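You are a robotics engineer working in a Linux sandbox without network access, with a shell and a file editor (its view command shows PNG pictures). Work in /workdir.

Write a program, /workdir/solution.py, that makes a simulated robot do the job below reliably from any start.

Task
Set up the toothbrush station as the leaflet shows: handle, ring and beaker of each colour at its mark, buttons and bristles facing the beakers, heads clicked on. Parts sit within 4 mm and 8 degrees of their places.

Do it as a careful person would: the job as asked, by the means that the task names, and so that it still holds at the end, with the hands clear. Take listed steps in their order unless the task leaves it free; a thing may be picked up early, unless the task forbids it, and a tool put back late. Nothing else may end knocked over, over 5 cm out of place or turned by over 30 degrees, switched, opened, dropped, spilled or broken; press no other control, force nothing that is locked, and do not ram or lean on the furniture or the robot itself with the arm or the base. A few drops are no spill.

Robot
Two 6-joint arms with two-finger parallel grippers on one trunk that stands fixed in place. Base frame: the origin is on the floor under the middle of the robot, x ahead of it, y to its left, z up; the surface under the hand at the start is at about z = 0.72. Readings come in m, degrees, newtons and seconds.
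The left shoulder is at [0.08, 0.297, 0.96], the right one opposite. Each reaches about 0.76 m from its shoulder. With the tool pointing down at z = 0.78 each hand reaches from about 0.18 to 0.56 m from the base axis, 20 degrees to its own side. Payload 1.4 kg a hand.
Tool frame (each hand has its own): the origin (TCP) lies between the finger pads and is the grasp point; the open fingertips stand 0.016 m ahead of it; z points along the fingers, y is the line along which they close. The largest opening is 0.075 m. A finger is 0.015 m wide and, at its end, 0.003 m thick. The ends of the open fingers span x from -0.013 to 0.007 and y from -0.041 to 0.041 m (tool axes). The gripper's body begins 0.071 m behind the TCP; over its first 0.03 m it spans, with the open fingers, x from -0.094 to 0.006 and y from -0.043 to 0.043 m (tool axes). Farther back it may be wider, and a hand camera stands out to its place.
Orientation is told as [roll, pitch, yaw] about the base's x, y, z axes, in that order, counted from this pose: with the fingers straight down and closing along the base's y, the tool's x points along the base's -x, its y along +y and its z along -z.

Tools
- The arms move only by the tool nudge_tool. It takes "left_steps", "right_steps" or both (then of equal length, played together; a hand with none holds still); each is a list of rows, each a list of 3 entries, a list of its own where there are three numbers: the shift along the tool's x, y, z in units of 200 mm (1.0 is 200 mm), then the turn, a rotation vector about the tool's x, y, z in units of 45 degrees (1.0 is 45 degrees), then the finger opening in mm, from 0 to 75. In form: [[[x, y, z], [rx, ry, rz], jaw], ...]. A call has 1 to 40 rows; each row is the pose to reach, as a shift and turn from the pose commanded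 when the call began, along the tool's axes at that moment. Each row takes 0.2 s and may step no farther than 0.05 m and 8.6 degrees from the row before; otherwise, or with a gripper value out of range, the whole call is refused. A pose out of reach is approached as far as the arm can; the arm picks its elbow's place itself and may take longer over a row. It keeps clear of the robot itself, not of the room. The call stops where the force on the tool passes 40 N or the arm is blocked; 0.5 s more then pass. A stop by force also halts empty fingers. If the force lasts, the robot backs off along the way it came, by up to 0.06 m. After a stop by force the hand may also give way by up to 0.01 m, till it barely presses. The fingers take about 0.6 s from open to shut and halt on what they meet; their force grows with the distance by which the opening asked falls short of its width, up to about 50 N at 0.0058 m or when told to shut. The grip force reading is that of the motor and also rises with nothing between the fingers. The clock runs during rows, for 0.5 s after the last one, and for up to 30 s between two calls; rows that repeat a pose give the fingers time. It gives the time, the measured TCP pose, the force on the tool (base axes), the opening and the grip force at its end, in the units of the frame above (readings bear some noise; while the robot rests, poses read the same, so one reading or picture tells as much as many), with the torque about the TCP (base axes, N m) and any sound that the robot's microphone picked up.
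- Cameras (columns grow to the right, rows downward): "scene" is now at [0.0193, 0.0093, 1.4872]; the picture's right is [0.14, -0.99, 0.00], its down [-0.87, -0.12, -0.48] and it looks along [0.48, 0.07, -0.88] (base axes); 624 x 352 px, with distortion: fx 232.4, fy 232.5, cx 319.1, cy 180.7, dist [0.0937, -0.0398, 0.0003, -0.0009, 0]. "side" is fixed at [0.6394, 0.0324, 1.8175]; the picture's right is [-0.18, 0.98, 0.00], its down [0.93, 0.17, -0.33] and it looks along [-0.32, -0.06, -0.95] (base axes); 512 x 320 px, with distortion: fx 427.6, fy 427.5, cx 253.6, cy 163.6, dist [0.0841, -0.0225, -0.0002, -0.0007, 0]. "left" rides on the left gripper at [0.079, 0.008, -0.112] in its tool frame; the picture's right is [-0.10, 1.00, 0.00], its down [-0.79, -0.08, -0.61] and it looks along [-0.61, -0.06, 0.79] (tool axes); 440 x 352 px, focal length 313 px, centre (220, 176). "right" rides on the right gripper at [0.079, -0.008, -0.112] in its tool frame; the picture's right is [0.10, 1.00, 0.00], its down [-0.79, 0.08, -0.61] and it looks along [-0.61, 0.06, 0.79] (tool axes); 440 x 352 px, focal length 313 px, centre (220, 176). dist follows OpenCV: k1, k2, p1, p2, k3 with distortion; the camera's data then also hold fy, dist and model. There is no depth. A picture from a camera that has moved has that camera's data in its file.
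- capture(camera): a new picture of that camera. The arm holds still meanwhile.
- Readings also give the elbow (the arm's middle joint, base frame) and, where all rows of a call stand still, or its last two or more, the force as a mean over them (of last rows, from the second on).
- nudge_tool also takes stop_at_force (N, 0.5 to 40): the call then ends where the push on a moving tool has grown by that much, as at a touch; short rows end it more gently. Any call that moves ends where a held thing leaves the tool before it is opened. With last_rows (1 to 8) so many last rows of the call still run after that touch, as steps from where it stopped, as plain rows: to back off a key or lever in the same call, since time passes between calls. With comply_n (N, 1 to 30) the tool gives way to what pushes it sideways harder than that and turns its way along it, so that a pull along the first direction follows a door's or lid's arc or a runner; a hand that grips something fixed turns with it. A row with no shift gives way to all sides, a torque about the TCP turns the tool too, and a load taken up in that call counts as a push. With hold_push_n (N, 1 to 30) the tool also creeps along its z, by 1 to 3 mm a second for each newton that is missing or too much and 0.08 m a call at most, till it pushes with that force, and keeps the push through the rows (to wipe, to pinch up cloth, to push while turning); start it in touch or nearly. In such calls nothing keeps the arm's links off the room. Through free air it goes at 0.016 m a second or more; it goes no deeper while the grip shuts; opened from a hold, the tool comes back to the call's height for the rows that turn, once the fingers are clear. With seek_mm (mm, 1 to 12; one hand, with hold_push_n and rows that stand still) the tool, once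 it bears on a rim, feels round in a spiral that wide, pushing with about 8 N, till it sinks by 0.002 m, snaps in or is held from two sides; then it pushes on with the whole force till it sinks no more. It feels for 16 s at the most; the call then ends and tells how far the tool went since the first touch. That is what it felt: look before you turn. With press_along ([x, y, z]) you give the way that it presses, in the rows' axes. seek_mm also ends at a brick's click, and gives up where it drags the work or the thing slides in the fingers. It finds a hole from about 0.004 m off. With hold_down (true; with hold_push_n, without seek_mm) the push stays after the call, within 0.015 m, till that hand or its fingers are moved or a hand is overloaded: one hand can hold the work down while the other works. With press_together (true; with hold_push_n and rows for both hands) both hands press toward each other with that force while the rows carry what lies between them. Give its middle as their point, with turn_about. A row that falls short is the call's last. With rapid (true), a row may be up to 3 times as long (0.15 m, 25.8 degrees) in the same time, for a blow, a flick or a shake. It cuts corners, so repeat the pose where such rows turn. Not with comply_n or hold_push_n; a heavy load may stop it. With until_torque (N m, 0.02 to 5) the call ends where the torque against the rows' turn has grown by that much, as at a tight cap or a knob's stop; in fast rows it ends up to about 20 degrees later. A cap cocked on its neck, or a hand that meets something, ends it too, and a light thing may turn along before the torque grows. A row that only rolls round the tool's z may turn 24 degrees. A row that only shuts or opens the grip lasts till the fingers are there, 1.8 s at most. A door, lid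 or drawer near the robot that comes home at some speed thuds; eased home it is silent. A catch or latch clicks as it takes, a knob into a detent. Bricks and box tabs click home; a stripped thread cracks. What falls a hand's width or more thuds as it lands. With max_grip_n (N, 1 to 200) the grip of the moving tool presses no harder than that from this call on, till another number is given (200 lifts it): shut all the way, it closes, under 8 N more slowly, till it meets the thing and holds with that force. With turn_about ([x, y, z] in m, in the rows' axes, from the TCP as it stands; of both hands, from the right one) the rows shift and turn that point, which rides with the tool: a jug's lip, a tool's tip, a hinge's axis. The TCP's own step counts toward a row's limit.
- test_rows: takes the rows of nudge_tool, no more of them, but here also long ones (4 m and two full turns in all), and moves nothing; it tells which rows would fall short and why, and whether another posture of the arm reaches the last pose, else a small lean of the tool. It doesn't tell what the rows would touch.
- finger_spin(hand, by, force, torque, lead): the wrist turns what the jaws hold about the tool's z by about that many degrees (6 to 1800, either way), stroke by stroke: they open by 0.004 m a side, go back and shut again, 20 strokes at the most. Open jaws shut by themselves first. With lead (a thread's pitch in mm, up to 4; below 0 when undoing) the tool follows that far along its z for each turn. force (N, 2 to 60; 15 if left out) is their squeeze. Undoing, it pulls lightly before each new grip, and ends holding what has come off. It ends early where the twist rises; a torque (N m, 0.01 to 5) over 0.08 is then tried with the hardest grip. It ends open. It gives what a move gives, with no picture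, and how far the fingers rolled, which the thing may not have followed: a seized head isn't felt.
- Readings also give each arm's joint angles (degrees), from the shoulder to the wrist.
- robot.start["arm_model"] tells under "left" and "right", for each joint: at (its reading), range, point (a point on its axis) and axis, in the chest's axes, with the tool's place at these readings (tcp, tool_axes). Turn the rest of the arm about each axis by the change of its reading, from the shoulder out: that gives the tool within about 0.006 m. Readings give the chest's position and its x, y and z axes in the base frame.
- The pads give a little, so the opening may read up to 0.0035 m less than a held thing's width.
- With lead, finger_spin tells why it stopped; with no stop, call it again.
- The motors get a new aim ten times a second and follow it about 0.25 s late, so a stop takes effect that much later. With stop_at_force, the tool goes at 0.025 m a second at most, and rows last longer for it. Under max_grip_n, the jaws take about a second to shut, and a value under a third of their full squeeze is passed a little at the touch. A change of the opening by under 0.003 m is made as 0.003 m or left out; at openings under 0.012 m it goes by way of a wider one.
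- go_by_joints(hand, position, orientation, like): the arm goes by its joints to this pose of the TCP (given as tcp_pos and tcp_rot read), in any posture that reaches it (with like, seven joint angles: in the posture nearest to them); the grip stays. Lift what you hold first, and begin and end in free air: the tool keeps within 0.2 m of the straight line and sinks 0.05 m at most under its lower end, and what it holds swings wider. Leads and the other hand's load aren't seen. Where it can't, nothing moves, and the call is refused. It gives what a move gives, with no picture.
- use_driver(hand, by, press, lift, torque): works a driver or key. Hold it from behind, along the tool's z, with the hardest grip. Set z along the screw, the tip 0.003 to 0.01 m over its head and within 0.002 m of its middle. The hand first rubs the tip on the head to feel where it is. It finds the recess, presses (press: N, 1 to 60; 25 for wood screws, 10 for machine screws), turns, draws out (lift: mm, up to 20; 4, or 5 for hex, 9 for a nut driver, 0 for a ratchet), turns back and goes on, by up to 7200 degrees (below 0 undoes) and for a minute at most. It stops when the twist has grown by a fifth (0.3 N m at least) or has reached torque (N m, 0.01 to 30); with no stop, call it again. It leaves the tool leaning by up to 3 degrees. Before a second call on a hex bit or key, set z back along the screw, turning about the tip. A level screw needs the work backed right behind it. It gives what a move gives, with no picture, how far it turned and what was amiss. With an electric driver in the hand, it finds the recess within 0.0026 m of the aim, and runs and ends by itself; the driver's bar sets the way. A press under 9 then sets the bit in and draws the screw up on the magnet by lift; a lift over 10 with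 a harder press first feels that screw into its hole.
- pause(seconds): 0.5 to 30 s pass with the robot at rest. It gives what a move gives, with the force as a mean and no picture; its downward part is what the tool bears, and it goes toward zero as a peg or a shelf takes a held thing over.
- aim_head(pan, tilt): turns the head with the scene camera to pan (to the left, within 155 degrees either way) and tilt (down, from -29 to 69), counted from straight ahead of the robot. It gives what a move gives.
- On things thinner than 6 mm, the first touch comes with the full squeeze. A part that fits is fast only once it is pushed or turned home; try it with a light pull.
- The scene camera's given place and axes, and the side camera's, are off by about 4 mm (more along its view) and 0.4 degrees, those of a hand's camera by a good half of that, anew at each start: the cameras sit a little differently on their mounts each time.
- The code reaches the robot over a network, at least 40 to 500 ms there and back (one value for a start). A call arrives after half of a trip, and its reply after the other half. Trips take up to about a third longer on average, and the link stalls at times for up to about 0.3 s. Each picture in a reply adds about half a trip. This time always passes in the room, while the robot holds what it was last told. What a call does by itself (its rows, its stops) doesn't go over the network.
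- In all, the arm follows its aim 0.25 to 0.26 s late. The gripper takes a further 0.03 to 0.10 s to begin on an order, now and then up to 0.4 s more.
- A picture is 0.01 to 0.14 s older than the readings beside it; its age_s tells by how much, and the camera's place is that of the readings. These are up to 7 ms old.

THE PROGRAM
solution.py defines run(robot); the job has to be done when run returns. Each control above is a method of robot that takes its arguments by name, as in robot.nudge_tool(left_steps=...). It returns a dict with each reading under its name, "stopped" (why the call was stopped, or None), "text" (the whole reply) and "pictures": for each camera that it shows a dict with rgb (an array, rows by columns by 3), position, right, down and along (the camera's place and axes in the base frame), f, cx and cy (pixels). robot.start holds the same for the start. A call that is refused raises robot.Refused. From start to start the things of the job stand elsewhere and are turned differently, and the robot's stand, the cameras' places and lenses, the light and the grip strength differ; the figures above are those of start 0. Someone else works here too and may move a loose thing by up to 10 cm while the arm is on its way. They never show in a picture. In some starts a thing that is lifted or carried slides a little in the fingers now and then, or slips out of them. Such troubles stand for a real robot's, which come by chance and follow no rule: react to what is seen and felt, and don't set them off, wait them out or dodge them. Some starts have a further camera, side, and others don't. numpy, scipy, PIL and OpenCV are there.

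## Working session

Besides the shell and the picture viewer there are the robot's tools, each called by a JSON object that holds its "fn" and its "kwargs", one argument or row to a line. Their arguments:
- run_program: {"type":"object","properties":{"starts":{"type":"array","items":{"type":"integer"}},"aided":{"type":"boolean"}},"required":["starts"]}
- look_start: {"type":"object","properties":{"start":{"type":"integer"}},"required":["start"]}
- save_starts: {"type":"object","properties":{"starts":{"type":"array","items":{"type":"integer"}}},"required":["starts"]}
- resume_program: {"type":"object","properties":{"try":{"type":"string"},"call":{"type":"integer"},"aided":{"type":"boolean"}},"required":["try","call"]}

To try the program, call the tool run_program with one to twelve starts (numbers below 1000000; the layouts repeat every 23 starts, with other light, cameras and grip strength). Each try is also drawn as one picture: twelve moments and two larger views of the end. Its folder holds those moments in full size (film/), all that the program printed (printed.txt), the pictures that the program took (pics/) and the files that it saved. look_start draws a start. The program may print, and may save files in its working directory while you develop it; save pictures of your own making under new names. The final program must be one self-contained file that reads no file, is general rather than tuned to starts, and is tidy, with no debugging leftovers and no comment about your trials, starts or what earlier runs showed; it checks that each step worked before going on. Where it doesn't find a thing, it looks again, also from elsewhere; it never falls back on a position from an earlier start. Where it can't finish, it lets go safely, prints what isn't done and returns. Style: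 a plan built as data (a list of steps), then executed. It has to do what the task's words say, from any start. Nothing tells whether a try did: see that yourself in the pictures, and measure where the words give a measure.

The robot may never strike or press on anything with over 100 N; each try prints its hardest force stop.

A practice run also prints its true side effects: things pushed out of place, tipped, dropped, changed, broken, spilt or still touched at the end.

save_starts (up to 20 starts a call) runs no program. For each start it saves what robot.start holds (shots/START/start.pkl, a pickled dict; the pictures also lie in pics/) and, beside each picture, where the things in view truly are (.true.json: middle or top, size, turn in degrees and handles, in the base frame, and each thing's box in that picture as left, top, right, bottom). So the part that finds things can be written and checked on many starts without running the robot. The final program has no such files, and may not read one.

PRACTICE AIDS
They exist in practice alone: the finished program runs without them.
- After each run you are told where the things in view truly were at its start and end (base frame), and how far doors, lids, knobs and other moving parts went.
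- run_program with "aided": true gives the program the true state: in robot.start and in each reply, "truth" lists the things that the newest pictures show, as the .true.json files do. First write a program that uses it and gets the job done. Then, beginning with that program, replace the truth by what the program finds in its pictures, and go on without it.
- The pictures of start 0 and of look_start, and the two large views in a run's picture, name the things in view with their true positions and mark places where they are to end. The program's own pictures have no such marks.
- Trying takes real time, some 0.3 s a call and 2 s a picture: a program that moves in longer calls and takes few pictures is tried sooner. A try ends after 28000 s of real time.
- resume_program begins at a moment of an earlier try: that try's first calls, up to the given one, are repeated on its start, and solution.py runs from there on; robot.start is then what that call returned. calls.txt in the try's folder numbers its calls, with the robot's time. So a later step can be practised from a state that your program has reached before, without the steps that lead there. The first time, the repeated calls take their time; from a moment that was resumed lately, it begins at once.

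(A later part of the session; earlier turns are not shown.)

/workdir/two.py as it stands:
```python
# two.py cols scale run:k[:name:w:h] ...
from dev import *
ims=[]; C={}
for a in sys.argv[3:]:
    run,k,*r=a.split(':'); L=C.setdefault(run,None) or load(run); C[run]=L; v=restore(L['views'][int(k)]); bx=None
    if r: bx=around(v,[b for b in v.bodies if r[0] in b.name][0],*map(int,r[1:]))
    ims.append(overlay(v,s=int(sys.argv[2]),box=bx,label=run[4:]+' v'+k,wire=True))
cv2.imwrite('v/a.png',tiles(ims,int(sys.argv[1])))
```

View /workdir/runs/044_start482/film.png

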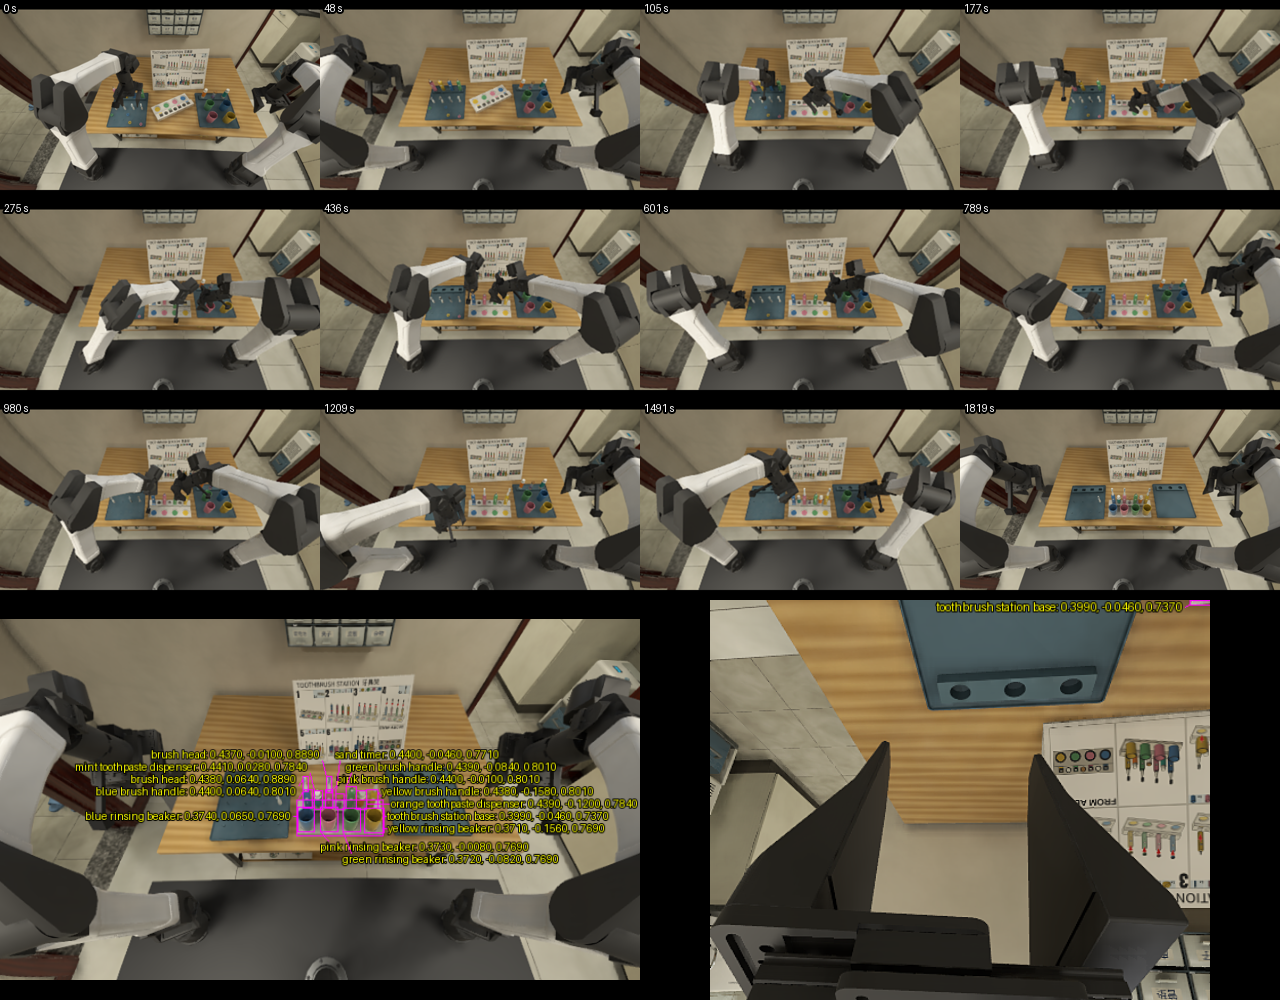

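```bash
cd /workdir; rm -f v/a.png; python3 two.py 3 1 044_start482:85 044_start482:86 044_start482:87 044_start482:88 044_start482:99 044_start482:100; cat src/g_work.py | sed -n 1,545p
```

```text
# ---------------------------------------------------------------------------- picking

APPROACH, LETTING_GO, RING_FEELING_JAW, LOOKING_JAW = 45., 4.5, 13., 30.
TOUCH_GIVE, HEEL = .5, -1.
ROCKING, ROCKING_TORQUE = dict(ring=12, timer=30), 150


def holder_of(cell, part):
    """The body that takes a part, and the part's place on it."""
    if part.kind in ('ring', 'head'):
        return cell.part('handle', part.colour), shift(z=SHOULDER_Z if part.kind == 'ring' else COLLAR_TOP)
    return cell.base, shift(MARK_X[part.colour], RECESS_Y if part.kind == 'beaker' else POCKET_Y, SEAT_Z)


def seat_of(cell, part):
    holder, local = holder_of(cell, part)
    return holder.pose @ local


def backed_off(poses, distance):
    """Tool poses drawn back along the fingers."""
    return poses @ shift(z=-distance)


class Grasp:
    """A hand's pose on a part, and the turn about its axis with which the part is set in.

    A hand that is tilted backward takes the part with the heel of its pads, which is then lowest.
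    """

    def __init__(self, part, height, tilt, yaw):
        grip = KINDS[part.kind].grip
        across = grip.pad[0] if tilt > 0 else HEEL
        self.local = hand_pose((0, 0, height), yaw, tilt) @ shift(-across, 0, -grip.pad[1])
        self.height, self.tilt, self.yaw, self.twist = height, tilt, yaw, 0.
        self.width, self.opening, self.origin = grip.width, min(grip.width + grip.opening, OPEN), None


def landmarks(part):
    """Some points on what shows of a standing part."""
    points = part.shape.cloud[part.shape.cloud[:, 2] > part.sunk]
    return carry(upright(part.pose), points[::len(points) // 40 + 1])


def best_of(arm, paths, jaws, ignore, bonus, room, least=1., in_sight=None):
    """Of paths (rows of tool poses), the index and the merit of the roomiest one within reach.

    The points in_sight should show to the hand's camera where the path begins.
    """
    slack = arm.slack(paths).min(1)
    hope = np.minimum(slack / 2, 12) + bonus
    best = None, -np.inf
    for k in np.argsort(-hope):
        if slack[k] > 3 and hope[k] > best[1]:
            gap = arm.clearance(paths[k], jaws, ignore, floor_height=-np.inf).min()
            merit = hope[k] - 3 * max(0, room - gap) - .5 * max(0, 2.3 * room - gap)
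            if in_sight is not None and gap > least:
                merit -= 10 * ramp(arm.hidden(paths[k][0], in_sight, ignore), .15, .6)
            if gap > least and merit > best[1]:
                best = k, merit
    return best


def plan_grasp(cell, arm, part, seat):
    """The grasp that leaves the most room both where the part stands and at a seat, or None."""
    kind, start = KINDS[part.kind], upright(part.pose)
    holder, width = holder_of(cell, part)[0], kind.grip.width
    yaws = {'handle': np.array([90.]), 'head': np.arange(50., 131, 10)}.get(
        part.kind, np.arange(0., 360, 10) - heading(start))
    groups = [[k] for k in range(len(yaws))] if part.has_front else [list(range(len(yaws)))]
    ignore = (part, holder, cell.part('ring', part.colour)) if holder is not cell.base else (part,)
    whims, best = 3 * cell.whim(len(yaws)), (None, -np.inf)
    for rank, (height, tilt) in enumerate(itertools.product(kind.grip.heights, kind.grip.tilts)):
        if 12 - rank * .7 < best[1]:
            break
        grasps = [Grasp(part, height, tilt, yaw) for yaw in yaws]
        tools, opening = np.array([grasp.local for grasp in grasps]), grasps[0].opening
        taking = start @ np.stack([backed_off(tools, APPROACH), backed_off(tools, 8), tools, tools, tools,
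                                   shift(z=30) @ tools], 1)
        jaws = np.array([opening, opening, opening, (opening + width) / 2, width, width])
        setting = seat @ np.stack([tools, backed_off(tools, 25), backed_off(tools, APPROACH),
                                   shift(z=kind.rims[0] + 8) @ tools], 1)
        in_hand = carry(inverse(tools[0]), part.shape.cloud)
        if min(solid.distance(in_hand).min() for solid in arm.palm.shape.solids) < 4:
            continue
        for group in groups:
            take, first = best_of(arm, taking[group], jaws, (part,), whims[group], kind.grip.room,
                                  in_sight=landmarks(part))
            put, second = best_of(arm, setting[group], width + LETTING_GO, ignore,
                                  -abs(wrap(yaws[group] - 90)) / 40, 6, -1.5)
            if take is not None and put is not None and min(first, second) - rank * .7 > best[1]:
                grasp = grasps[group[take]]
                grasp.twist = yaws[group[put]] - grasp.yaw
                best = grasp, min(first, second) - rank * .7
    return best[0]


def pose_on(part, local):
    """A function that gives a hand's pose on a standing part, as the part's estimate improves."""
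    facing = heading(part.pose)

    def goal():
        pose = upright(part.pose) if part.kind == 'ring' else part.pose
        return (pose if part.has_front else pose @ turn(facing - heading(pose))) @ local
    return goal


def come_near(cell, arm, part, goal, jaw):
    """Brings the hand in front of its goal on a part, and makes sure that the part is there."""
    place, tray = part.pose[:3, 3], cell.trays[:part.kind in ('ring', 'head')]
    arm.travel(backed_off(goal(), APPROACH), jaw)
    if not cell.look(arm, *tray, part)[part] or np.linalg.norm(part.pose[:3, 3] - place) > 12:
        part.known = False
        raise Trouble(f'the {part.name} is no longer where it was')


def withdraw(arm, reason):
    """Draws the open hand back from a part that it cannot take."""
    arm.move(backed_off(arm.pose, APPROACH), pace=8)
    raise Trouble(reason)


def feel_height(arm, part, start, level, depths):
    """Lowers the fingertips onto a surface at level over the part's foot, which tells its height."""
    def tips():
        corners = np.concatenate([carry(finger.pose, finger.shape.corners) for finger in arm.fingers])
        return corners[:, 2].min() - part.pose[2, 3] - level + TOUCH_GIVE

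    arm.settle(start)
    above = arm.pose
    for depth in tips() + np.array(depths):
        arm.creep(arm.command_for(shift(z=-depth) @ above))
        say('   felt', round(tips(), 1), 'lag', round(arm.pose[2, 3] - above[2, 3] + depth, 1))
        if arm.pose[2, 3] > above[2, 3] - depth + 2.5:
            part.assume(arm.tool, shift(z=tips()) @ part.pose, sigmas(np.inf, np.inf, np.inf, .5))
            break
    arm.creep(arm.command_for(above), pace=3)


def come_close(cell, arm, part, goal, jaw):
    """Brings the hand from near its goal onto it. Small parts are hard to range, and so are felt."""
    if part.kind == 'ring':
        arm.move(shift(z=20) @ goal(), pace=8, jaw=RING_FEELING_JAW)
        feel_height(arm, part, shift(z=13) @ goal(), RING_HEIGHT, (4.5,))
        arm.set_jaw(max(jaw, LOOKING_JAW))
        cell.look(arm, *cell.trays[:cell.beside_tray(part)], part)
        arm.set_jaw(jaw)
    else:
        arm.settle(backed_off(goal(), 22))
    if part.kind == 'head':
        feel_height(arm, part, shift(z=2) @ goal(), 0, (4, 9))
    with arm.other.imagined(arm.other.rest):
        gap = arm.clearance(goal()[None], jaw, (part,), floor_height=-np.inf)[0]
    if gap < -.5:
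        withdraw(arm, f'there is too little room at the {part.name}')
    if part.kind == 'ring':
        arm.reach(lambda: shift(z=10) @ goal(), .8)
        arm.creep(arm.command_for(goal()), pace=2.5)
        if arm.off(goal()) > 2.5:
            arm.creep(arm.command_for(shift(z=-2.5) @ goal()))
        return
    arm.settle(goal())
    before = goal()
    cell.look(arm, part)
    if np.linalg.norm((goal() - before)[:3, 3]) > 6:
        part.known = False
        withdraw(arm, f'the {part.name} is not between the fingers')
    if arm.off(goal()) > 1.2:
        arm.reach(goal, 1.2)


def way_out(cell, ring):
    """The short shift that takes a ring farthest from its neighbours, but not to the table's brink."""
    place, cloud = ring.pose[:3, 3], cell.cloud((ring,))
    cloud = cloud[abs(cloud[:, 2] - place[2] - RING_HEIGHT) < RING_HEIGHT - 2, :2]
    ways = turn(np.arange(0, 360, 15))[:, :3, 0] * 14

    def room(points):
        to_brink = points[:, 0] - np.interp(points[:, 1], cell.brink[:, 1], cell.brink[:, 0])
        return np.minimum(cdist(points[:, :2], cloud).min(1), 2.5 * to_brink)

    return ways[np.argmax(room(place + ways / 2) + room(place + ways))]


def draw_out(cell, arm, ring):
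    """Draws a ring that is hemmed in to a free spot, with a corner of the shut fingers in its hole."""
    way = way_out(cell, ring)
    yaws, tilts, rolls = grid(np.arange(0, 360, 10), (32, 22, 14), (0, -14, 14)).T
    tools = hand_pose((0, 0, RING_HEIGHT - 3), yaws, tilts) @ turn(rolls, (1, 0, 0)) @ frame(-FINGERTIP)
    paths = upright(ring.pose) @ np.stack([backed_off(tools, APPROACH), shift(z=15) @ tools, shift(z=2) @ tools], 1)
    to_beam = cell.trunk.shape.solids[0].distance(carry(frame(way) @ paths[:, -1], arm.palm.shape.corners)).min(-1)
    bonus = tilts / 5 - abs(rolls) / 7 + np.minimum(to_beam, 20) / 2 + 3 * cell.whim(len(paths))
    best = best_of(arm, np.concatenate([paths, frame(way) @ paths], 1), np.array([LOOKING_JAW, LOOKING_JAW, 0] * 2),
                   (ring,), bonus, 3, in_sight=landmarks(ring))[0]
    if best is None:
        raise Trouble(f'there is no clear way to the {ring.name}')
    say('   draw out', yaws[best] + heading(ring.pose), tilts[best], rolls[best], way)
    goal = pose_on(ring, shift(z=2) @ tools[best])
    come_near(cell, arm, ring, goal, LOOKING_JAW)
    come_close(cell, arm, ring, goal, 0.)
    arm.creep(arm.command_for(shift(z=-3) @ arm.pose))
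    start = arm.pose
    for share in (1.1, 1.5, 2):
        arm.creep(arm.pressing(frame(share * way) @ start, -.7 * UP, FINGERTIP))
        say('   drawn', (arm.pose - start)[:3, 3], arm.force)
        if (arm.pose - start)[:3, 3] @ unit(way) > 12:
            break
    arm.creep(arm.command_for(arm.pose), pace=4)
    ring.restart(None, frame(way) @ upright(ring.pose), STANDING)
    arm.move(shift(z=12) @ arm.pose, backed_off(shift(z=12) @ arm.pose, APPROACH), pace=6)
    arm.set_jaw(LOOKING_JAW)
    cell.look(arm, cell.trays[0], ring)


def take_hold(cell, arm, part, grasp):
    """Shuts the fingers on a part."""
    goal = pose_on(part, grasp.local)
    come_near(cell, arm, part, goal, grasp.opening)
    come_close(cell, arm, part, goal, grasp.opening)
    miss = between(goal(), arm.pose)
    if arm.off(goal()) < 3.2:
        arm.set_jaw(0, max_grip_n=KINDS[part.kind].grip.squeeze)
    say('   miss', miss[3:], 'width', round(arm.width, 1), grasp.width)
    if abs(arm.width - grasp.width) > 4:
        arm.set_jaw(grasp.opening)
        part.known = False
        withdraw(arm, f'the fingers missed the {part.name}')
    in_hand = inverse(grasp.local @ motion(miss * [0, 1, 0, 1, 0, 1]))
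    sight = np.r_[0, 0, 0, unit(carry(inverse(in_hand), arm.mount[None, :3, 3])[0])]
    part.restart(arm.tool, in_hand, spread(np.array([.5 * DEG, 1.5 * DEG, .5 * DEG, .8, .2, .8]), inverse(in_hand))
                 + spread(sigmas(0, 1.5, 0, 0)) + 1.5 * np.outer(sight, sight))
    arm.held, arm.grasp, grasp.origin, part.placed = part, grasp, part.pose, False


def let_go(arm, part, jaw):
    """Opens the fingers round a part that stands on the table or a tray, and draws them back."""
    arm.held = None
    arm.set_jaw(jaw)
    part.attach(None)
    arm.move(backed_off(arm.pose, APPROACH), pace=8)


def set_down(arm, pose):
    """Lowers the held part to a pose just below it, and lets go."""
    arm.creep(arm.command_for(pose @ inverse(arm.held.local)), pace=2)
    let_go(arm, arm.held, arm.grasp.opening)


def rock_loose(arm, part, tray):
    """Lifts a part a little; if it is jammed at the tray's lip, it is rocked till it comes free."""
    start, foot = arm.pose, frame(part.pose[:3, 3])
    side = unit(start[:3, 1] * [1, 1, 0])
    axes = np.cross(UP, np.outer((1, -1), side * np.sign(side @ (foot - tray.pose)[:3, 3])))
    angles, hand = np.arange(0, ROCKING[part.kind] + 1, 3), inverse(foot) @ start
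    for stroke in range(8):
        arm.creep(arm.command_for(shift(z=7 + (stroke > 0)) @ start))
        say('   pull', arm.pull(), 'rise', (arm.pose - start)[:3, 3], 'w', arm.width)
        if arm.pull()[2] < 1.8:
            return
        arm.set_jaw(0, max_grip_n=200)
        paths = [foot @ shift(z=1 + 13 * np.sin(angles * DEG) * (part.kind == 'timer')) @ turn(angles, axis) @ hand
                 for axis in axes[:1 + (part.kind == 'timer')]]
        counts = [np.argmin(np.r_[np.minimum(arm.slack(path), arm.clearance(path, arm.width, (tray,), None, -np.inf)), 0] > 1)
                  for path in paths]
        best = np.argmax(counts)
        path = paths[best][:max(counts[best], 1)]
        say('   rock', counts)
        out, back = ([arm.pressing(pose, 1.5 * UP, part.local[:3, 3], way * ROCKING_TORQUE * axes[best])
                      for pose in path[::way]] for way in (1, -1))
        arm.creep(*out, pace=8)
        say('   out', between(foot, arm.pose @ inverse(hand)) / ([DEG] * 3 + [1] * 3), arm.pull(), arm.width)
        arm.creep(*back, pace=8)
        say('   back', between(foot, arm.pose @ inverse(hand)) / ([DEG] * 3 + [1] * 3), arm.pull(), arm.width)
    arm.creep(arm.command_for(start))
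    raise Stuck(f'the {part.name} is stuck in the tray')


def lift_off(cell, arm, part, grasp):
    """Takes hold of a part and lifts it clear of its tray."""
    kind = KINDS[part.kind]
    say('   grasp', grasp.height, grasp.tilt, grasp.yaw, grasp.twist)
    take_hold(cell, arm, part, grasp)
    tray = cell.trays[kind.hand]
    to_lip = max(abs(inverse(tray.pose) @ part.pose)[:2, 3] - TRAY_HALF)
    if part.kind in ROCKING and (abs(to_lip) < 35 or not tray.known):
        try:
            rock_loose(arm, part, tray)
        except Trouble:
            let_go(arm, part, grasp.opening)
            raise
    taken = part.local
    arm.move(shift(z=36 if kind.racked else 30) @ arm.pose, pace=6)
    say('   lifted lag', round(arm.lag, 1))
    cell.look(arm, part)
    if between(taken, part.local)[5] < -10 and cell.attempt < 4:
        set_down(arm, grasp.origin)
        raise Trouble(f'the {part.name} slid in the fingers')


def put_down(arm, pose):
    """Carries the held part to a pose on the table or a tray, and sets it down."""
    hand = pose @ inverse(arm.held.local)
    arm.other.park()
    arm.retire(shift(z=40) @ hand)
    arm.settle(shift(z=30) @ hand)
    set_down(arm, pose)


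def set_free(cell, arm, ring):
    """Moves a ring that can't be taken the way its seat needs: to a free spot, or at least a little."""
    spots = cell.trays[0].pose @ shift(np.arange(-90, 91, 6), FREE_ROW, TRAY_FLOOR - 1)
    others = cell.cloud((ring, cell.trays[0]))
    room = cdist(spots[:, :3, 3], others[others[:, 2] < TABLE + 40]).min(1)
    spot = spots[np.argmax(np.minimum(room, 36) - np.linalg.norm((spots - ring.pose)[:, :3, 3], axis=1) / 30)]
    arm.other.park()
    grasp = plan_grasp(cell, arm, ring, spot) if cell.trays[0].known else None
    if grasp is None or cell.attempt == 4:
        draw_out(cell, arm, ring)
    else:
        say('   regrasp', spot[:3, 3])
        lift_off(cell, arm, ring, grasp)
        put_down(arm, spot @ turn(grasp.twist))


def pick(cell, arm, part):
    """Takes a part from where it stands."""
    if np.linalg.norm(arm.other.pose[:2, 3] - part.pose[:2, 3]) < 260:
        arm.other.park()
    with arm.other.imagined(arm.other.rest):
        grasp = plan_grasp(cell, arm, part, seat_of(cell, part))
    if part.kind == 'ring' and (grasp is None or cell.attempt == 4):
        set_free(cell, arm, part)
        grasp = plan_grasp(cell, arm, part, seat_of(cell, part))
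    if grasp is None:
        raise Trouble(f'there is no clear grasp of the {part.name}')
    lift_off(cell, arm, part, grasp)


# ---------------------------------------------------------------------------- placing

LATTICE = np.array([(1.3 * (i + j % 2 / 2), 1.15 * j) for i in range(-3, 4) for j in range(-4, 5)])
FEELING_OFFSETS = LATTICE[np.argsort(np.linalg.norm((LATTICE - [.01, .1]) / [1, 1.5], axis=1))][:21]
SNAP_FORCES = (16, 21, 26)
SNAP_COURSE = np.r_[np.linspace(.2, 1, 16), np.ones(6), np.linspace(.9, .05, 10)]


def is_astray(cell, part):
    """If a part that was felt to go home is seen farther from its seat than a picture can err."""
    offset = inverse(seat_of(cell, part)) @ part.pose
    return (np.linalg.norm(offset[:3, 3]) > 8 or lean(offset) > 8 or part.kind == 'beaker' and offset[2, 3] > 4
            or part.has_front and abs(heading(offset)) > 15)


def watch(cell, carrier, goal, point, subjects, anew=False):
    """Sets the other hand's camera where it sees a point from the side, with the carrier at goal.

    With anew it is to look from another way than it does now. Gives the arm that is to watch:
    the carrier itself if the other finds no place.
    """
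    observer = carrier.other
    facing, now = heading(goal @ FINGERS_DOWN), unit(point - observer.camera.pose[:3, 3])

    def cost(bearing, far, elevation):
        parallax = np.degrees(np.arccos(np.clip(sight_line(bearing, elevation) @ now, -1, 1)))
        return (abs(abs(wrap(bearing - facing)) - 70) / 20 + far / 60 + abs(elevation - 28) / 25
                + 5 * anew * ramp(parallax, 32, 0))

    with carrier.imagined(goal):
        poses = observer.vantages(point + grid((-8, 8), (-8, 8), (2, 14)), (190, 220, 250, 280, 310, 350, 400),
                                  (12, 20, 28, 36, 45), cost, subjects)
    if observer.visit(poses):
        return observer
    observer.park()
    return carrier


class Placing:
    """Sets the held part into its seat, watched by the other hand."""

    def __init__(self, cell, arm):
        self.cell, self.arm, self.part, self.observer = cell, arm, arm.held, arm
        self.kind, self.holder = KINDS[self.part.kind], holder_of(cell, self.part)[0]
        self.facing = heading(seat_of(cell, self.part) @ turn(arm.grasp.twist) @ arm.grasp.local
                              @ FINGERS_DOWN)
        self.low_side, self.clear = unit(np.array(self.kind.lean, float)), self.kind.rims[0]

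    @property
    def rise(self):
        """Where the part's foot is, seen from its seat."""
        return (inverse(seat_of(self.cell, self.part)) @ self.part.pose)[:3, 3]

    def goal(self, height, offset=(0, 0), leaning=0.):
        """The hand's pose with the part so high over its seat."""
        pose, hand = seat_of(self.cell, self.part) @ shift(*offset, height), inverse(self.part.local)
        spin = 0 if self.part.has_front else self.facing - heading(pose @ hand @ FINGERS_DOWN)
        return pose @ turn(leaning, np.cross(UP, (*self.kind.lean, 0))) @ turn(spin) @ hand

    def command(self, height, offset=(0, 0), leaning=0., down=0., aside=0.):
        """The command for that pose, with the foot pressing down and toward its low side."""
        force = seat_of(self.cell, self.part)[:3, :3] @ np.r_[aside * self.low_side, -down]
        return self.arm.pressing(self.goal(height, offset, leaning), force, self.part.local[:3, 3])

    def look(self, arm):
        """Measures the part and its holder; the carrier's fingers tell where a hidden part is."""
        fingers = self.arm.fingers if arm is not self.arm and self.holder is not self.cell.base else ()
        return self.cell.look(arm, *self.cell.station(), *fingers, self.part)

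    def standoff(self):
        """A pose from which the carrier sees past the part to its seat."""
        poses = np.array([frame(-back * turn(self.facing)[:3, 0] + up * UP) @ self.goal(self.clear + 8)
                          for back in (50, 35, 20, 0) for up in ((25, 40) if may_slide(self.part) else (6, 25))])
        gaps = self.arm.clearance(poses, self.arm.width, load=(self.part.shape, self.part.local))
        return poses[np.argmax(np.minimum(np.minimum(gaps, 2 * self.arm.slack(poses)), 10))]

    def present(self, anew):
        """Sends the other hand to watch, and holds the part before its seat; gives what was seen."""
        cell, arm = self.cell, self.arm
        self.observer = watch(cell, arm, self.goal(self.clear + 8),
                              carry(seat_of(cell, self.part), self.clear * UP[None])[0],
                              (self.part, self.holder), anew)
        seen = self.look(self.observer)
        station = [seen[body] for body in cell.station()]
        if False in station and not any(station) and not anew:
            cell.base.known = False
            raise Trouble('the base is no longer where it was')
        arm.travel(self.standoff())
        return seen, self.look(arm), self.look(self.observer)

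    def approach(self):
        """Brings the part over its seat, and has both measured from two sides."""
        arm, witnesses = self.arm, self.cell.station() if self.holder is self.cell.base else [self.holder]
        looks = self.present(False)
        if self.part.kind in ('dispenser', 'timer') or self.cell.attempt:
            looks += self.present(True)
        arm.move(self.goal(self.clear + 11), pace=8)
        arm.settle(self.goal(self.clear + 6))
        looks += (self.look(arm),)
        if not any(seen[body] for seen in looks for body in witnesses):
            raise Trouble(f'the {self.holder.name} is not to be seen')
        verdicts = [seen[self.part] for seen in looks[1:]]
        if may_slide(self.part) and False in verdicts and not any(verdicts) and self.cell.attempt < 2:
            raise Trouble(f'the {self.part.name} has shifted in the fingers')

    def peck(self, rim, offset):
        """Tries to pass a rim at an offset, with the lower edge of the foot first if it is tipped."""
        arm, low_side = self.arm, self.low_side
        if low_side.any():
            behind = offset - 2.2 * low_side
            arm.creep(self.command(rim - 1, behind, 1), self.command(rim - 1.5, behind, 1, down=.7),
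                      self.command(rim - 2, offset + low_side, 1, down=1, aside=1.8),
                      self.command(rim - 4, offset + low_side, .2, down=1.3, aside=.8), pace=2)
        else:
            arm.creep(self.command(rim - 8, offset))
        say('   peck', offset, '->', self.rise, arm.force)
        return self.rise[2] < rim - 3

    def enter(self, rim, offsets):
        """Feels for the way past a rim. The first touch on the rim tells how high the part truly is."""
        arm, part = self.arm, self.part
        for count, offset in enumerate(offsets):
            above = rim + 3 + 1.5 * self.low_side.any(), offset - 2.2 * self.low_side, 1
            arm.settle(self.goal(*above))
            if count % 7 == 0 and self.look(self.observer)[part] is False and may_slide(part):
                self.look(arm)
            if np.linalg.norm(self.rise[:2] - above[1]) > .5:
                arm.reach(lambda: self.goal(*above), .8)
            say('   above', self.rise, 'rot', between(seat_of(self.cell, part), part.pose)[:3] / DEG)
            if self.peck(rim, offset):
                return
            if count == 0 and self.holder is not self.cell.base and abs(self.rise[2] - rim) < 4:
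                before = self.rise
                part.assume(self.holder, shift(z=rim - .5 - self.rise[2]) @ part.pose,
                            sigmas(np.inf, np.inf, np.inf, .6))
                say('   touch', self.rise - before)
            arm.creep(self.command(rim + 3, offset, 1), pace=3)
        raise Trouble(f'the {part.name} does not go in')

    def lower(self):
        """Lowers the part till it bears on its seat."""
        self.arm.creep(self.command(-2), pace=2)
        for force in (2, 4, 7):
            self.arm.creep(self.command(-1, down=force), pace=4)
            say('   push', force, self.rise, between(seat_of(self.cell, self.part), self.part.pose)[:3] / DEG, self.arm.force)
            if self.rise[2] < 2:
                break
        home = abs(self.rise[2] + 1) < 3.5
        self.arm.creep(self.command(max(self.rise[2], 0) - 1), pace=5)
        if not home:
            raise Trouble(f'the {self.part.name} does not go home')

    def snap_on(self):
        """Presses a head onto its shaft; tells if it snapped. Once on, it is not pulled back."""
        self.arm.creep(self.command(2))
        say('   down', self.rise, self.arm.force)
        if self.rise[2] < 6.5:
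            raise Trouble(f'the {self.part.name} went past the shaft')
        snaps = self.cell.snaps
        for force in SNAP_FORCES:
            self.arm.dither([self.command(0, down=share * force) for share in SNAP_COURSE])
            say('   press', force, self.rise, self.arm.force)
            if self.cell.snaps > snaps:
                return True
        return self.rise[2] < 2

    def release(self):
        """Lets go, and tells if the pictures then show the part out of its place."""
        arm, part = self.arm, self.part
        arm.held, part.placed = None, True
        arm.set_jaw(arm.grasp.width + LETTING_GO + 2.5 * (part.kind != 'timer'))
        part.attach(self.holder)
        part.loosen(spread(sigmas(1, 1, .6, 1.5)))
        arm.move(backed_off(arm.pose, APPROACH), pace=6)
        seen = self.look(self.observer)[part]
        again = seen or self.look(arm)[part]
        if seen is again is False and self.holder is self.cell.base:
            part.known = False
        say('   left', self.rise, 'rot', between(seat_of(self.cell, part), part.pose)[:3] / DEG)
        astray = not part.known or again and is_astray(self.cell, part)
        if self.holder is self.cell.base and not astray:
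            part.assume(self.holder, seat_of(self.cell, part) @ turn(0 if part.has_front else heading(part.local)),
                        sigmas(1, 1, 1.2 if part.kind == 'beaker' else .4, .5))
        return astray


def place(cell, arm, part):
    placing = Placing(cell, arm)
    try:
        placing.approach()
        for rim in placing.kind.rims:
            roomy = rim > placing.kind.rims[-1] or part.kind == 'beaker'
            placing.enter(rim, FEELING_OFFSETS[:9] * 2.3 if roomy else FEELING_OFFSETS)
        snapped = placing.snap_on() if part.kind == 'head' else placing.lower()
    except Trouble:
        if arm.held:
            arm.move(shift(z=max(placing.clear + 15 - placing.rise[2], 15)) @ arm.pose, pace=4)
        raise
    astray = placing.release()
    if part.kind == 'head' and not snapped:
        print(f'Not done: the {part.name} did not snap on')
    elif astray and placing.holder is cell.base:
        part.attach(None)
        part.placed = False
        raise Trouble(f'the {part.name} does not sit in its place')
```

View /workdir/v/a.png

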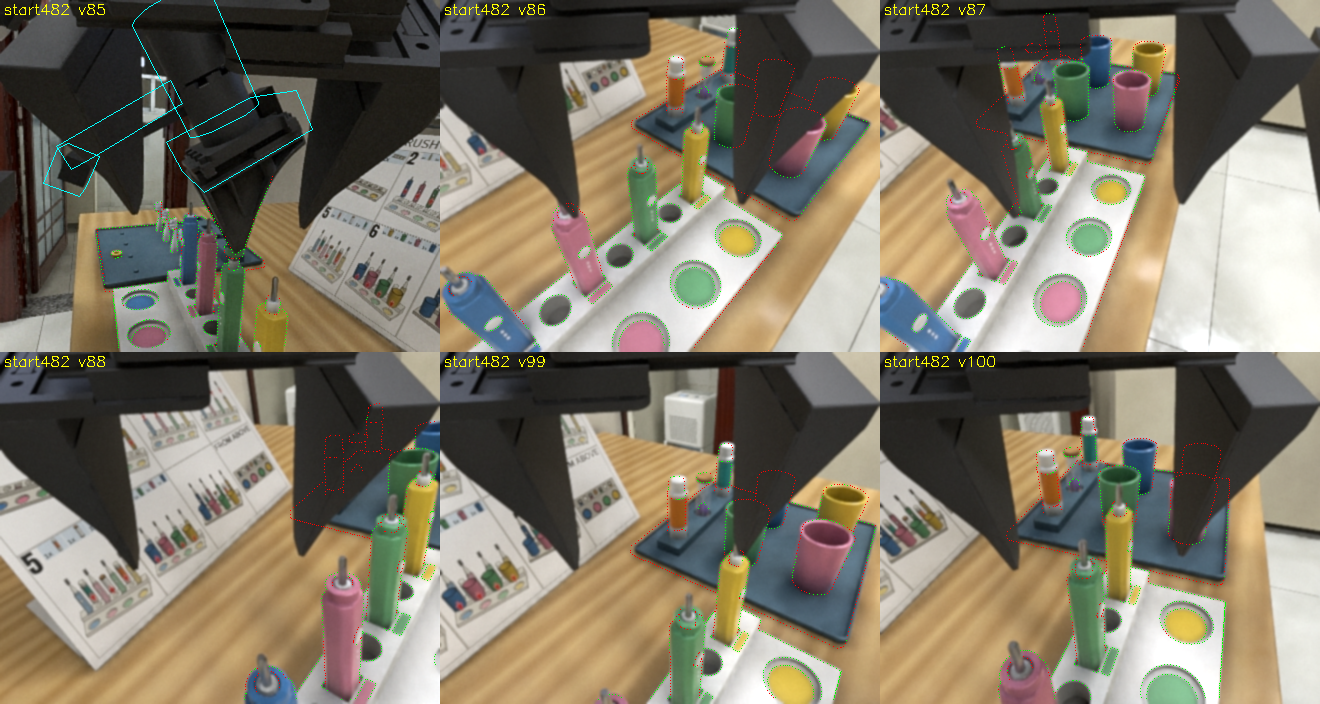

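```bash
cd /workdir; cat src/i_plan.py; cat src/f_cell.py
```

```text
# ---------------------------------------------------------------------------- the job

ATTEMPTS, ATTEMPTS_IF_STUCK = 7, 2
STAGES_TO_WAIT = {2: 1, 4: 2}
STAGES = dict(handle=2, ring=3, head=4, dispenser=5, timer=5, beaker=6)
BELOW = dict(ring='handle', head='ring')
TRAY_SPOTS = ((500, 310), (350, 310), (600, 310), (400, 420), (400, 220), (230, 310), (520, 430), (520, 200),
              (290, 400), (290, 230))

Step = collections.namedtuple('Step', 'stage title action subjects after')
Step.__doc__ = """stage is the step's number on the leaflet; after is the title of the step that it needs."""


def find_base(cell):
    """Finds the base with the head's camera, and measures it with the free hands' cameras."""
    for pan in (0, 20, -20):
        view = cell.overview(pan)
        rough, seen = cell.base.pose, []
        for arm in cell.arms:
            if cell.base.known and not arm.held:
                seen.append(cell.measure_base(arm, (0, 45)))
                arm.park()
        cell.base.known = any(seen)
        if cell.base.known:
            view.camera.local = frame((cell.base.pose - rough)[:3, 3]) @ view.camera.local
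            cell.chart(view)
            return
    raise Trouble('the base is not to be seen')


def tray_spots(cell, arm):
    return [(x, cell.base.pose[1, 3] + arm.side * y) for x, y in TRAY_SPOTS]


def find_parts(cell):
    """Looks over the trays on both sides of the base for all parts."""
    for hand, arm in enumerate(cell.arms):
        parts = cell.waiting(arm)
        if all(part.known for part in parts):
            continue
        cell.search(arm, parts, tray_spots(cell, arm), () if cell.attempt else (cell.first_view,))
        if all(part.known for part in parts if part.kind in ('handle', 'dispenser')):
            cell.measure_tray(hand)
        arm.park()
    missing = [part.name for part in cell.parts if not part.known]
    if missing and cell.attempt < 2:
        raise Trouble(f'the {missing[0]} is not to be seen')


def find_again(cell, arm, part, place):
    """Looks for a part round the place where it was last seen, then all over its tray."""
    spots = [place[:2] + offset for offset in ((0, 0), (-70, 0), (70, 0))]
    arm.other.park()
    return cell.search(arm, [part], spots + tray_spots(cell, arm))


def take_stock(cell, arm):
    """Looks over the parts that wait for a hand, and finds those that have been moved meanwhile."""
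    parts = [part for part in cell.waiting(arm) if part.known]
    places = np.array([part.pose[:3, 3] for part in parts])
    if not parts or not cell.view_from_above(arm, (places.min(0) + places.max(0)) / 2 + 30 * UP):
        return
    cell.look(arm, cell.trays[cell.arms.index(arm)])
    view = cell.view
    gone = {part: part.pose for part in parts if cell.is_gone(view, part)}
    for part in gone:
        say('   gone', part.name, part.pose[:3, 3])
        part.known = False
    view.bodies, view.maps = cell.bodies(), {}
    for part in [part for part in gone if not cell.detect(view, part)]:
        if not find_again(cell, arm, part, gone[part][:3, 3]):
            part.restart(None, gone[part], STANDING)
            part.known = True


def set_up_base(cell):
    if not cell.base.known:
        find_base(cell)
    if not any(part.placed for part in cell.parts):
        arrange_base(cell)


def install(cell, part):
    """Brings a part to its seat, from whatever state an earlier attempt has left."""
    arm = cell.arms[KINDS[part.kind].hand]
    below = BELOW.get(part.kind)
    if below and not cell.part(below, part.colour).placed:
        raise Trouble(f'its {below} is not in place')
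    if not cell.base.known:
        set_up_base(cell)
    if arm.held is not part:
        if not part.known and not find_again(cell, arm, part, part.pose[:3, 3]):
            raise Trouble(f'the {part.name} is not to be seen')
        take_stock(cell, arm)
        pick(cell, arm, part)
    place(cell, arm, part)


def clear_hands(cell):
    for arm in cell.arms:
        arm.park()


def make_plan(cell):
    """The leaflet's steps: base, handles, rings, heads, dispensers and timer, beakers."""
    plan = [Step(0, 'find the base', find_base, (), None),
            Step(0, 'find the parts', find_parts, (), 'find the base'),
            Step(1, 'turn the base to the front', set_up_base, (), 'find the parts')]
    for part in cell.parts:
        after = f'set in the {part.colour} {BELOW[part.kind]}' if part.kind in BELOW else plan[2].title
        plan.append(Step(STAGES[part.kind], f'set in the {part.name}', install, (part,), after))
    return plan + [Step(np.inf, 'clear the hands', clear_hands, (), None)]


def carry_out(cell, plan):
    """Does the steps in their order. A step that fails is tried again, each time a little differently.

    If its part can't be taken, the rest of its stage goes first, and later the next stage too,
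    since their parts may be in its way.
    """
    queue = [(step, 0) for step in plan]
    while queue:
        titles = [step.title for step, _ in queue]
        step, cell.attempt = queue.pop([step.after in titles for step, _ in queue].index(False))
        say('==', step.title, cell.attempt, f'{cell.time:.0f}s')
        try:
            step.action(cell, *step.subjects)
        except (Trouble, cell.robot.Refused) as trouble:
            say('!', step.title, str(trouble), f'#{cell.robot.n}')
            loaded = [arm for arm in cell.arms if arm.held]
            if cell.attempt + 1 < (ATTEMPTS_IF_STUCK if isinstance(trouble, Stuck) else ATTEMPTS):
                wait = 0 if loaded else STAGES_TO_WAIT.get(cell.attempt, 0)
                ahead = sum(other.stage < step.stage + wait for other, _ in queue) if wait else 0
                queue.insert(ahead, (step, cell.attempt + 1))
                continue
            print(f'Not done: {step.title} ({trouble})')
            for arm in loaded:
                with contextlib.suppress(Trouble, cell.robot.Refused):
                    put_down(arm, arm.grasp.origin)


def run(robot):
    cell = Cell(robot)
    carry_out(cell, make_plan(cell))
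# ---------------------------------------------------------------------------- the work cell

SEARCH_X, SEARCH_Y = (180, 820), (-620, 620)
MAP_CELL = 5.
STANDING, SLIGHT = spread(sigmas(.7, 25, 6, 2.5)), spread(sigmas(.3, .3, .4, .4))
SLIDES, SWINGS = (0, 12, 24, 36, 48, -12), (0, -14, 14, -28, 28)

Grip = collections.namedtuple('Grip', 'width opening squeeze pad heights tilts room')
Grip.__doc__ = """The point pad (tool x and z) takes the part's axis at one of the heights, with one
of the tilts. The fingers come opened by opening beyond the part's width, and like that much room."""

Kind = collections.namedtuple('Kind', 'shape hand racked rims lean grip')
Kind.__doc__ = """hand is 0 for the left and 1 for the right, and racked the height up to which a rack
hides the part. On the way down to its seat it has to pass the rims, tipped by lean (degrees toward
x and y)."""

KINDS = {
    'handle': Kind(handle_shape, 0, 22, (24,), (-4, -4),
                   Grip(23.6, 20, 45, (-4, 4), (72, 78, 66), (34, 40, 46, 52), 6)),
    'ring': Kind(ring_shape, 0, 0, (27, 8.5), (0, 0),
                 Grip(18.2, 12, 25, (3, 14.4), (3,), (20, 28, 36, 12, 44, 4, -6, -18), 3)),
    'head': Kind(head_shape, 0, 0, (18,), (0, 0),
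                 Grip(13.4, 20, 45, (-2, 7), (16,), (36, 44, 52, 28, 60), 6)),
    'dispenser': Kind(dispenser_shape, 1, 22, (24,), (0, -5),
                      Grip(21.7, 18, 45, (-3, 7), (97,), (56, 62, 68, 74), 6)),
    'timer': Kind(timer_shape, 1, 14, (24,), (0, -5),
                  Grip(25.3, 18, 30, (-3, 8.5), (72,), (62, 68, 56, 74, 80), 6)),
    'beaker': Kind(beaker_shape, 1, 0, (6,), (0, 0),
                   Grip(52.3, 22, 25, (-5, 2), (58, 50), (40, 48, 32, 56, 24), 6)),
}


class Part(Body):
    """A part of the station; it is known once it has been found in a picture."""

    def __init__(self, belief, kind, colour, shape):
        super().__init__(belief, None, np.eye(4), np.zeros(6), shape, f'{colour} {kind}'.strip())
        self.kind, self.colour = kind, colour
        self.known, self.placed = False, False
        self.has_front = kind in ('base', 'handle', 'head')

    @property
    def sunk(self):
        """Up to this height a rack may hide the part."""
        return KINDS[self.kind].racked or -np.inf if self.kind in KINDS and not self.parent else -np.inf


def held_opposite(view, body):
    """If a body is a part in the hand opposite to the camera."""
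    return isinstance(body, Part) and isinstance(body.parent, Tool) and body.parent is not view.camera.parent


def may_slide(body):
    """If a body is a held part that is long enough to slide in the fingers without leaving them."""
    return (isinstance(body, Part) and isinstance(body.parent, Tool)
            and body.kind in ('handle', 'dispenser', 'timer', 'beaker'))


class Cell:
    """The robot and what it knows of the table."""

    def __init__(self, robot):
        self.robot, self.belief, self.attempt = robot, Belief(), 0
        self.time = 0
        self.arms = [Arm(self, 'left'), Arm(self, 'right')]
        self.base = Part(self.belief, 'base', '', base_shape())
        colours = dict(dispenser=('mint', 'orange'), timer=('sand',))
        self.parts = [Part(self.belief, name, colour, kind.shape(colour))
                      for name, kind in KINDS.items() for colour in colours.get(name, BRUSH_COLOURS)]
        self.trays = [Part(self.belief, 'tray', arm.name, tray_shape(hand))
                      for hand, arm in enumerate(self.arms)]
        self.trunk, self.snaps = Fixture(self.belief, None, np.eye(4), trunk_shape(), 'trunk'), 0
        self.view, self.first_view = None, None
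        self.map_axes = [np.arange(*span, MAP_CELL) for span in (SEARCH_X, SEARCH_Y)]
        self.room = np.zeros([len(axis) for axis in self.map_axes])
        self.places, self.wall, self.brink = np.zeros((0, 3)), np.zeros((0, 3)), np.zeros((0, 2))

    def part(self, kind, colour):
        return next(part for part in self.parts if (part.kind, part.colour) == (kind, colour))

    def station(self):
        """The base, with the handles and beakers that show where it is when it is shaded or covered."""
        return [self.base] + [part for part in self.parts if part.kind in ('handle', 'beaker') and part.placed]

    def waiting(self, arm):
        """The parts that this hand has still to set in."""
        return [part for part in self.parts if self.arms[KINDS[part.kind].hand] is arm and not part.placed]

    def bodies(self):
        grippers = [body for arm in self.arms for body in (arm.palm, *arm.fingers)]
        return [part for part in (self.base, *self.trays, *self.parts) if part.known] + grippers

    def cloud(self, ignore):
        """Points on everything that is known."""
        return np.concatenate([self.wall] + [carry(body.pose, body.shape.cloud)
                                             for body in self.bodies() if body not in ignore])

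    def call(self, control, **arguments):
        reply = getattr(self.robot, control)(**arguments)
        for arm in self.arms:
            arm.take(reply)
        self.time = reply['time_s']
        self.snaps += 'snap' in reply['text'] or 'click' in reply['text']
        return reply

    def whim(self, count):
        """Random costs that make a repeated attempt choose other poses than the one before."""
        return np.random.default_rng(self.attempt).normal(size=count) * .6 * (self.attempt > 0)

    # -- looking

    def fit(self, view, body, extra):
        doubt = body.doubt(view.camera) + extra
        distance = np.linalg.norm(body.pose[:3, 3] - view.camera.pose[:3, 3])
        wide = np.sqrt(np.trace(doubt[3:, 3:])) * view.focal / distance > 2.5
        peeping = held_opposite(view, body) and body.shape.high[0] < 10
        return view.track(body, view.search(body, doubt) if wide else np.zeros(6), doubt, 1.5 if peeping else 3.)

    def observe(self, view, body, leeway=None):
        """Measures a body in a picture: True if seen, False if missing, None if out of sight.

        leeway is the covariance of a motion that may have happened unnoticed.
        """
        fit = self.fit(view, body, SLIGHT)
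        least = 100 if body in (self.base, *self.trays) else 12
        needed = 28 if held_opposite(view, body) and body.shape.high[0] >= 10 else 1.5 * least
        if leeway is not None and (fit.share < .7 or fit.surprise > 16):
            loose = self.fit(view, body, leeway + SLIGHT)
            gain = loose.share - fit.share
            if (loose.count >= max(needed, .6 * fit.count) and loose.share > .75
                    and loose.surprise < 20 and (gain > .2 or fit.surprise > 16 and gain > -.03)):
                body.loosen(leeway)
                fit = loose
        if fit.count >= least and fit.share < .8 and may_slide(body):
            fit = self.trace_slide(view, body, fit)
        if fit.count < least:
            return None
        if fit.share < .6 or fit.surprise > 40:
            return False
        self.belief.fuse(body.against(view.camera), fit.information, fit.pull)
        return True

    def trace_slide(self, view, part, fit):
        """Moves a held part to where it has slid or swung in the fingers, if it has; gives the fit there."""
        held = best = part.local
        to_beat = max(1.12 * fit.count * fit.share + 8, 22)
        for angle, depth in itertools.product(SWINGS, SLIDES):
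            if angle and depth == 0 and fit.share > .6:
                break
            part.local = turn(angle, (0, 1, 0)) @ held @ shift(z=-depth)
            other = self.fit(view, part, self.leeway(part) + SLIGHT)
            if other.share > .7 and other.surprise < 20 and other.count * other.share > to_beat:
                best, fit, to_beat = part.local @ motion(other.small), other, other.count * other.share
        part.local = best
        if best is held:
            return fit
        say('   slid', part.name, between(held, best) / ([DEG] * 3 + [1] * 3))
        part.loosen(self.leeway(part))
        return view.track(part, np.zeros(6), part.doubt(view.camera) + SLIGHT)

    def is_gone(self, view, part):
        """If a picture shows the place of a part without it."""
        fit = self.fit(view, part, SLIGHT)
        return fit.count >= 12 and (fit.share < .55 or fit.surprise > 40)

    def leeway(self, part):
        """The covariance of what may happen to a part between two looks."""
        if isinstance(part, Fixture):
            return None
        if isinstance(part.parent, Tool):
            return spread(sigmas(0, 0, 0, 4)) + spread(np.array([.3 * DEG, 6 * DEG, .3 * DEG, 2, .1, 2]),
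                                                       inverse(part.local))
        if part is self.base and len(self.station()) > 1:
            return spread(sigmas(.1, .5, 1.2, .2))
        if part in (self.base, *self.trays):
            return spread(sigmas(.1, 4, 8, .2))
        return spread(sigmas(1.5, .3, .3, 1) if part.placed else sigmas(1, 12, 6, 2))

    def look(self, arm, *parts):
        """Takes a picture and measures the base and the parts; tells for each if it was seen."""
        self.view = view = arm.capture()
        if self.base.known and not arm.balanced:
            around = grid(np.arange(-160, 161, 5), np.arange(-75, 76, 5), (PLATE_TOP,))
            arm.white = arm.white * view.whiten(view.project(self.base.pose, around), .25)
            pose = self.base.pose @ motion(view.search(self.base, self.base.doubt(view.camera)))
            arm.white = arm.white * view.balance(self.base, pose)
        seen = {part: self.observe(view, part, self.leeway(part)) if part.known else None
                for part in dict.fromkeys((self.base, *parts))}
        arm.balanced |= bool(seen[self.base])
        return seen

    def detect(self, view, part, earlier=()):
        """Searches a whole picture for a part that stands on the table or on a tray.

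        Earlier views help to tell it from look-alikes; they have to be from after it was last moved.
        """
        places = self.places[view.within(view.project(shift(z=part.shape.centre[2]), self.places), 0)]
        poses, best = frame(places) @ turn(-90), (0, None)
        merit = view.promise(part, poses)
        poses, merit = poses[merit > .1], merit[merit > .1]
        for other in earlier if len(poses) else ():
            merit += .6 * other.promise(part, poses)
        for pose, promise in peaks(poses, merit, 3):
            part.restart(None, pose, STANDING)
            fit = self.fit(view, part, 0)
            pose = pose @ motion(fit.small)
            agreement = view.scores(part, pose, pose[None])[0]
            telling = agreement > .3 or promise > .35 and fit.count * fit.share > 45
            if fit.count >= 12 and fit.share > .6 and telling:
                best = max(best, (fit.share + agreement + promise, pose), key=lambda pair: pair[0])
        if best[0]:
            part.restart(None, upright(best[1]), STANDING)
            self.stand(part)
            part.known = bool(self.observe(view, part))
            view.bodies, view.maps = self.bodies(), {}
        return part.known

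    def beside_tray(self, part):
        tray = self.trays[KINDS[part.kind].hand]
        return tray.known and any(abs(inverse(tray.pose) @ part.pose)[:2, 3] - 4 > TRAY_HALF)

    def stand(self, part):
        """Takes in that a part stands upright, on the table or on its tray."""
        pose, beside = upright(part.pose), self.beside_tray(part)
        pose[2, 3] = TABLE if beside else TABLE + TRAY_FLOOR - (part.kind == 'ring')
        part.assume(None, pose, sigmas(.7, np.inf, np.inf, 1. if beside else 2.5))

    def chart(self, view):
        """Maps the leaflet at the back, the places before it, the free room round them and the near brink."""
        wood = np.float32(likeness(view.rgb, 'wood') > .4)
        view.paint(wood, self.base.pose, Solid(None, box(*np.c_[self.base.shape.low - 8,
                                                                self.base.shape.high + 8])), 1)
        bare = pick_pixels(wood, view.project(np.eye(4), grid(*self.map_axes, (TABLE,))))
        bare = cv2.medianBlur(np.uint8(bare > .5).reshape(self.room.shape), 3)
        xs, ys = self.map_axes
        farthest = (bare * xs[:, None]).max(0)
        self.wall = np.array([(x + 10, y, z) for x, y in zip(farthest[::2], ys[::2])
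                              for z in TABLE + np.arange(0, 300, 15) if x > 500]).reshape(-1, 3)
        self.places = grid(xs, ys, (TABLE + 4,))[((xs[:, None] < farthest + 20) | (farthest <= 500)).ravel()]
        self.brink = np.c_[median_filter(np.where(bare, xs[:, None], xs[-1]).min(0), 25), ys]
        free = bare | (xs[:, None] < np.median(self.brink[:, 0]) + 15)
        self.room = MAP_CELL * (cv2.distanceTransform(free, cv2.DIST_L2, 5)
                                - cv2.distanceTransform(1 - free, cv2.DIST_L2, 5))
        self.first_view = view.frozen()

    def room_at(self, points):
        cells = (points[..., :2] - [SEARCH_X[0], SEARCH_Y[0]]) / MAP_CELL
        return pick_pixels(self.room, cells[..., ::-1], cv2.BORDER_REPLICATE)

    # -- searching

    def overview(self, pan=0., tilt=60.):
        """Finds the base roughly with the head's camera, and charts the table."""
        for arm in self.arms:
            arm.park()
        self.call('aim_head', pan=pan, tilt=tilt)
        picture = self.robot.capture(camera='scene')['pictures']['scene']
        view = View(picture, Fixture(self.belief, None, picture_pose(picture)), WHITE, [])
        places = grid(np.arange(240, 700, 10), np.arange(-300, 300, 10), (TABLE,))
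        view.whiten(view.project(np.eye(4), places[(places[:, 0] > 330) & (places[:, 0] < 600)]), .06)
        poses = (frame(places)[:, None] @ turn(np.arange(0, 360, 8))).reshape(-1, 4, 4)
        self.base.known = False
        for pose, _ in peaks(poses, view.promise(self.base, poses), 1):
            self.base.restart(None, pose, spread(sigmas(.1, 5, 8, .5)))
            pose = pose @ motion(view.search(self.base, self.base.doubt(None)))
            self.base.restart(None, frame((*pose[:2, 3], TABLE)) @ turn(heading(pose)),
                              spread(sigmas(.1, 3, 7, .5)))
            self.base.known = True
            view.balance(self.base, self.base.pose)
            self.chart(view)
        return view

    def view_from_above(self, arm, point, swing=0., distance=340.):
        """Brings a hand's camera high over a point; swing turns it off the arm's own bearing."""
        outward = np.degrees(np.arctan2(point[1] - SHOULDER[1] * arm.side, point[0] - SHOULDER[0]))
        return arm.visit(arm.vantages(
            np.array([point]), (distance, distance + 40), (45, 55, 65, 75, 85),
            lambda bearing, far, elevation: abs(wrap(bearing - outward - swing)) / 40
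            + abs(elevation - 55) / 30 + far / 100, self.bodies()))

    def measure_base(self, arm, swings):
        """Looks at the base and at the hand's own fingers, which calibrates that arm."""
        seen = False
        for swing in swings:
            if self.view_from_above(arm, self.base.pose[:3, 3], swing * arm.side, 320.):
                look = self.look(arm, *self.station(), *arm.fingers)
                seen |= any(look[body] for body in self.station())
        return seen

    def search(self, arm, parts, spots, earlier=()):
        """Looks at one spot after another till all of the parts are found."""
        for x, y in spots:
            if all(part.known for part in parts):
                break
            if self.view_from_above(arm, np.array([x, y, TABLE + 30])):
                self.look(arm, *parts)
                for part in parts:
                    if not part.known:
                        self.detect(self.view, part, earlier)
                earlier += (self.view.frozen(),)
        return all(part.known for part in parts)

    def measure_tray(self, hand):
        """Places a tray by the parts in its rack, then measures it with all that lies on it."""
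        arm, tray = self.arms[hand], self.trays[hand]
        parts = self.waiting(arm)
        racked = [part.pose[:2, 3] for part in parts if part.kind in ('handle', 'dispenser')]
        tray.restart(None, shift(*np.mean(racked, 0), TABLE) @ turn(-90) @ shift(0, -RACK_Y[hand]),
                     spread(sigmas(.5, 2, 5, 2)))
        tray.known = True
        if self.view_from_above(arm, carry(tray.pose, np.array([[0., -70, 0]]))[0]):
            tray.known = self.look(arm, tray, *parts)[tray] is not False
        for part in parts:
            if part.known and self.beside_tray(part):
                self.stand(part)
```

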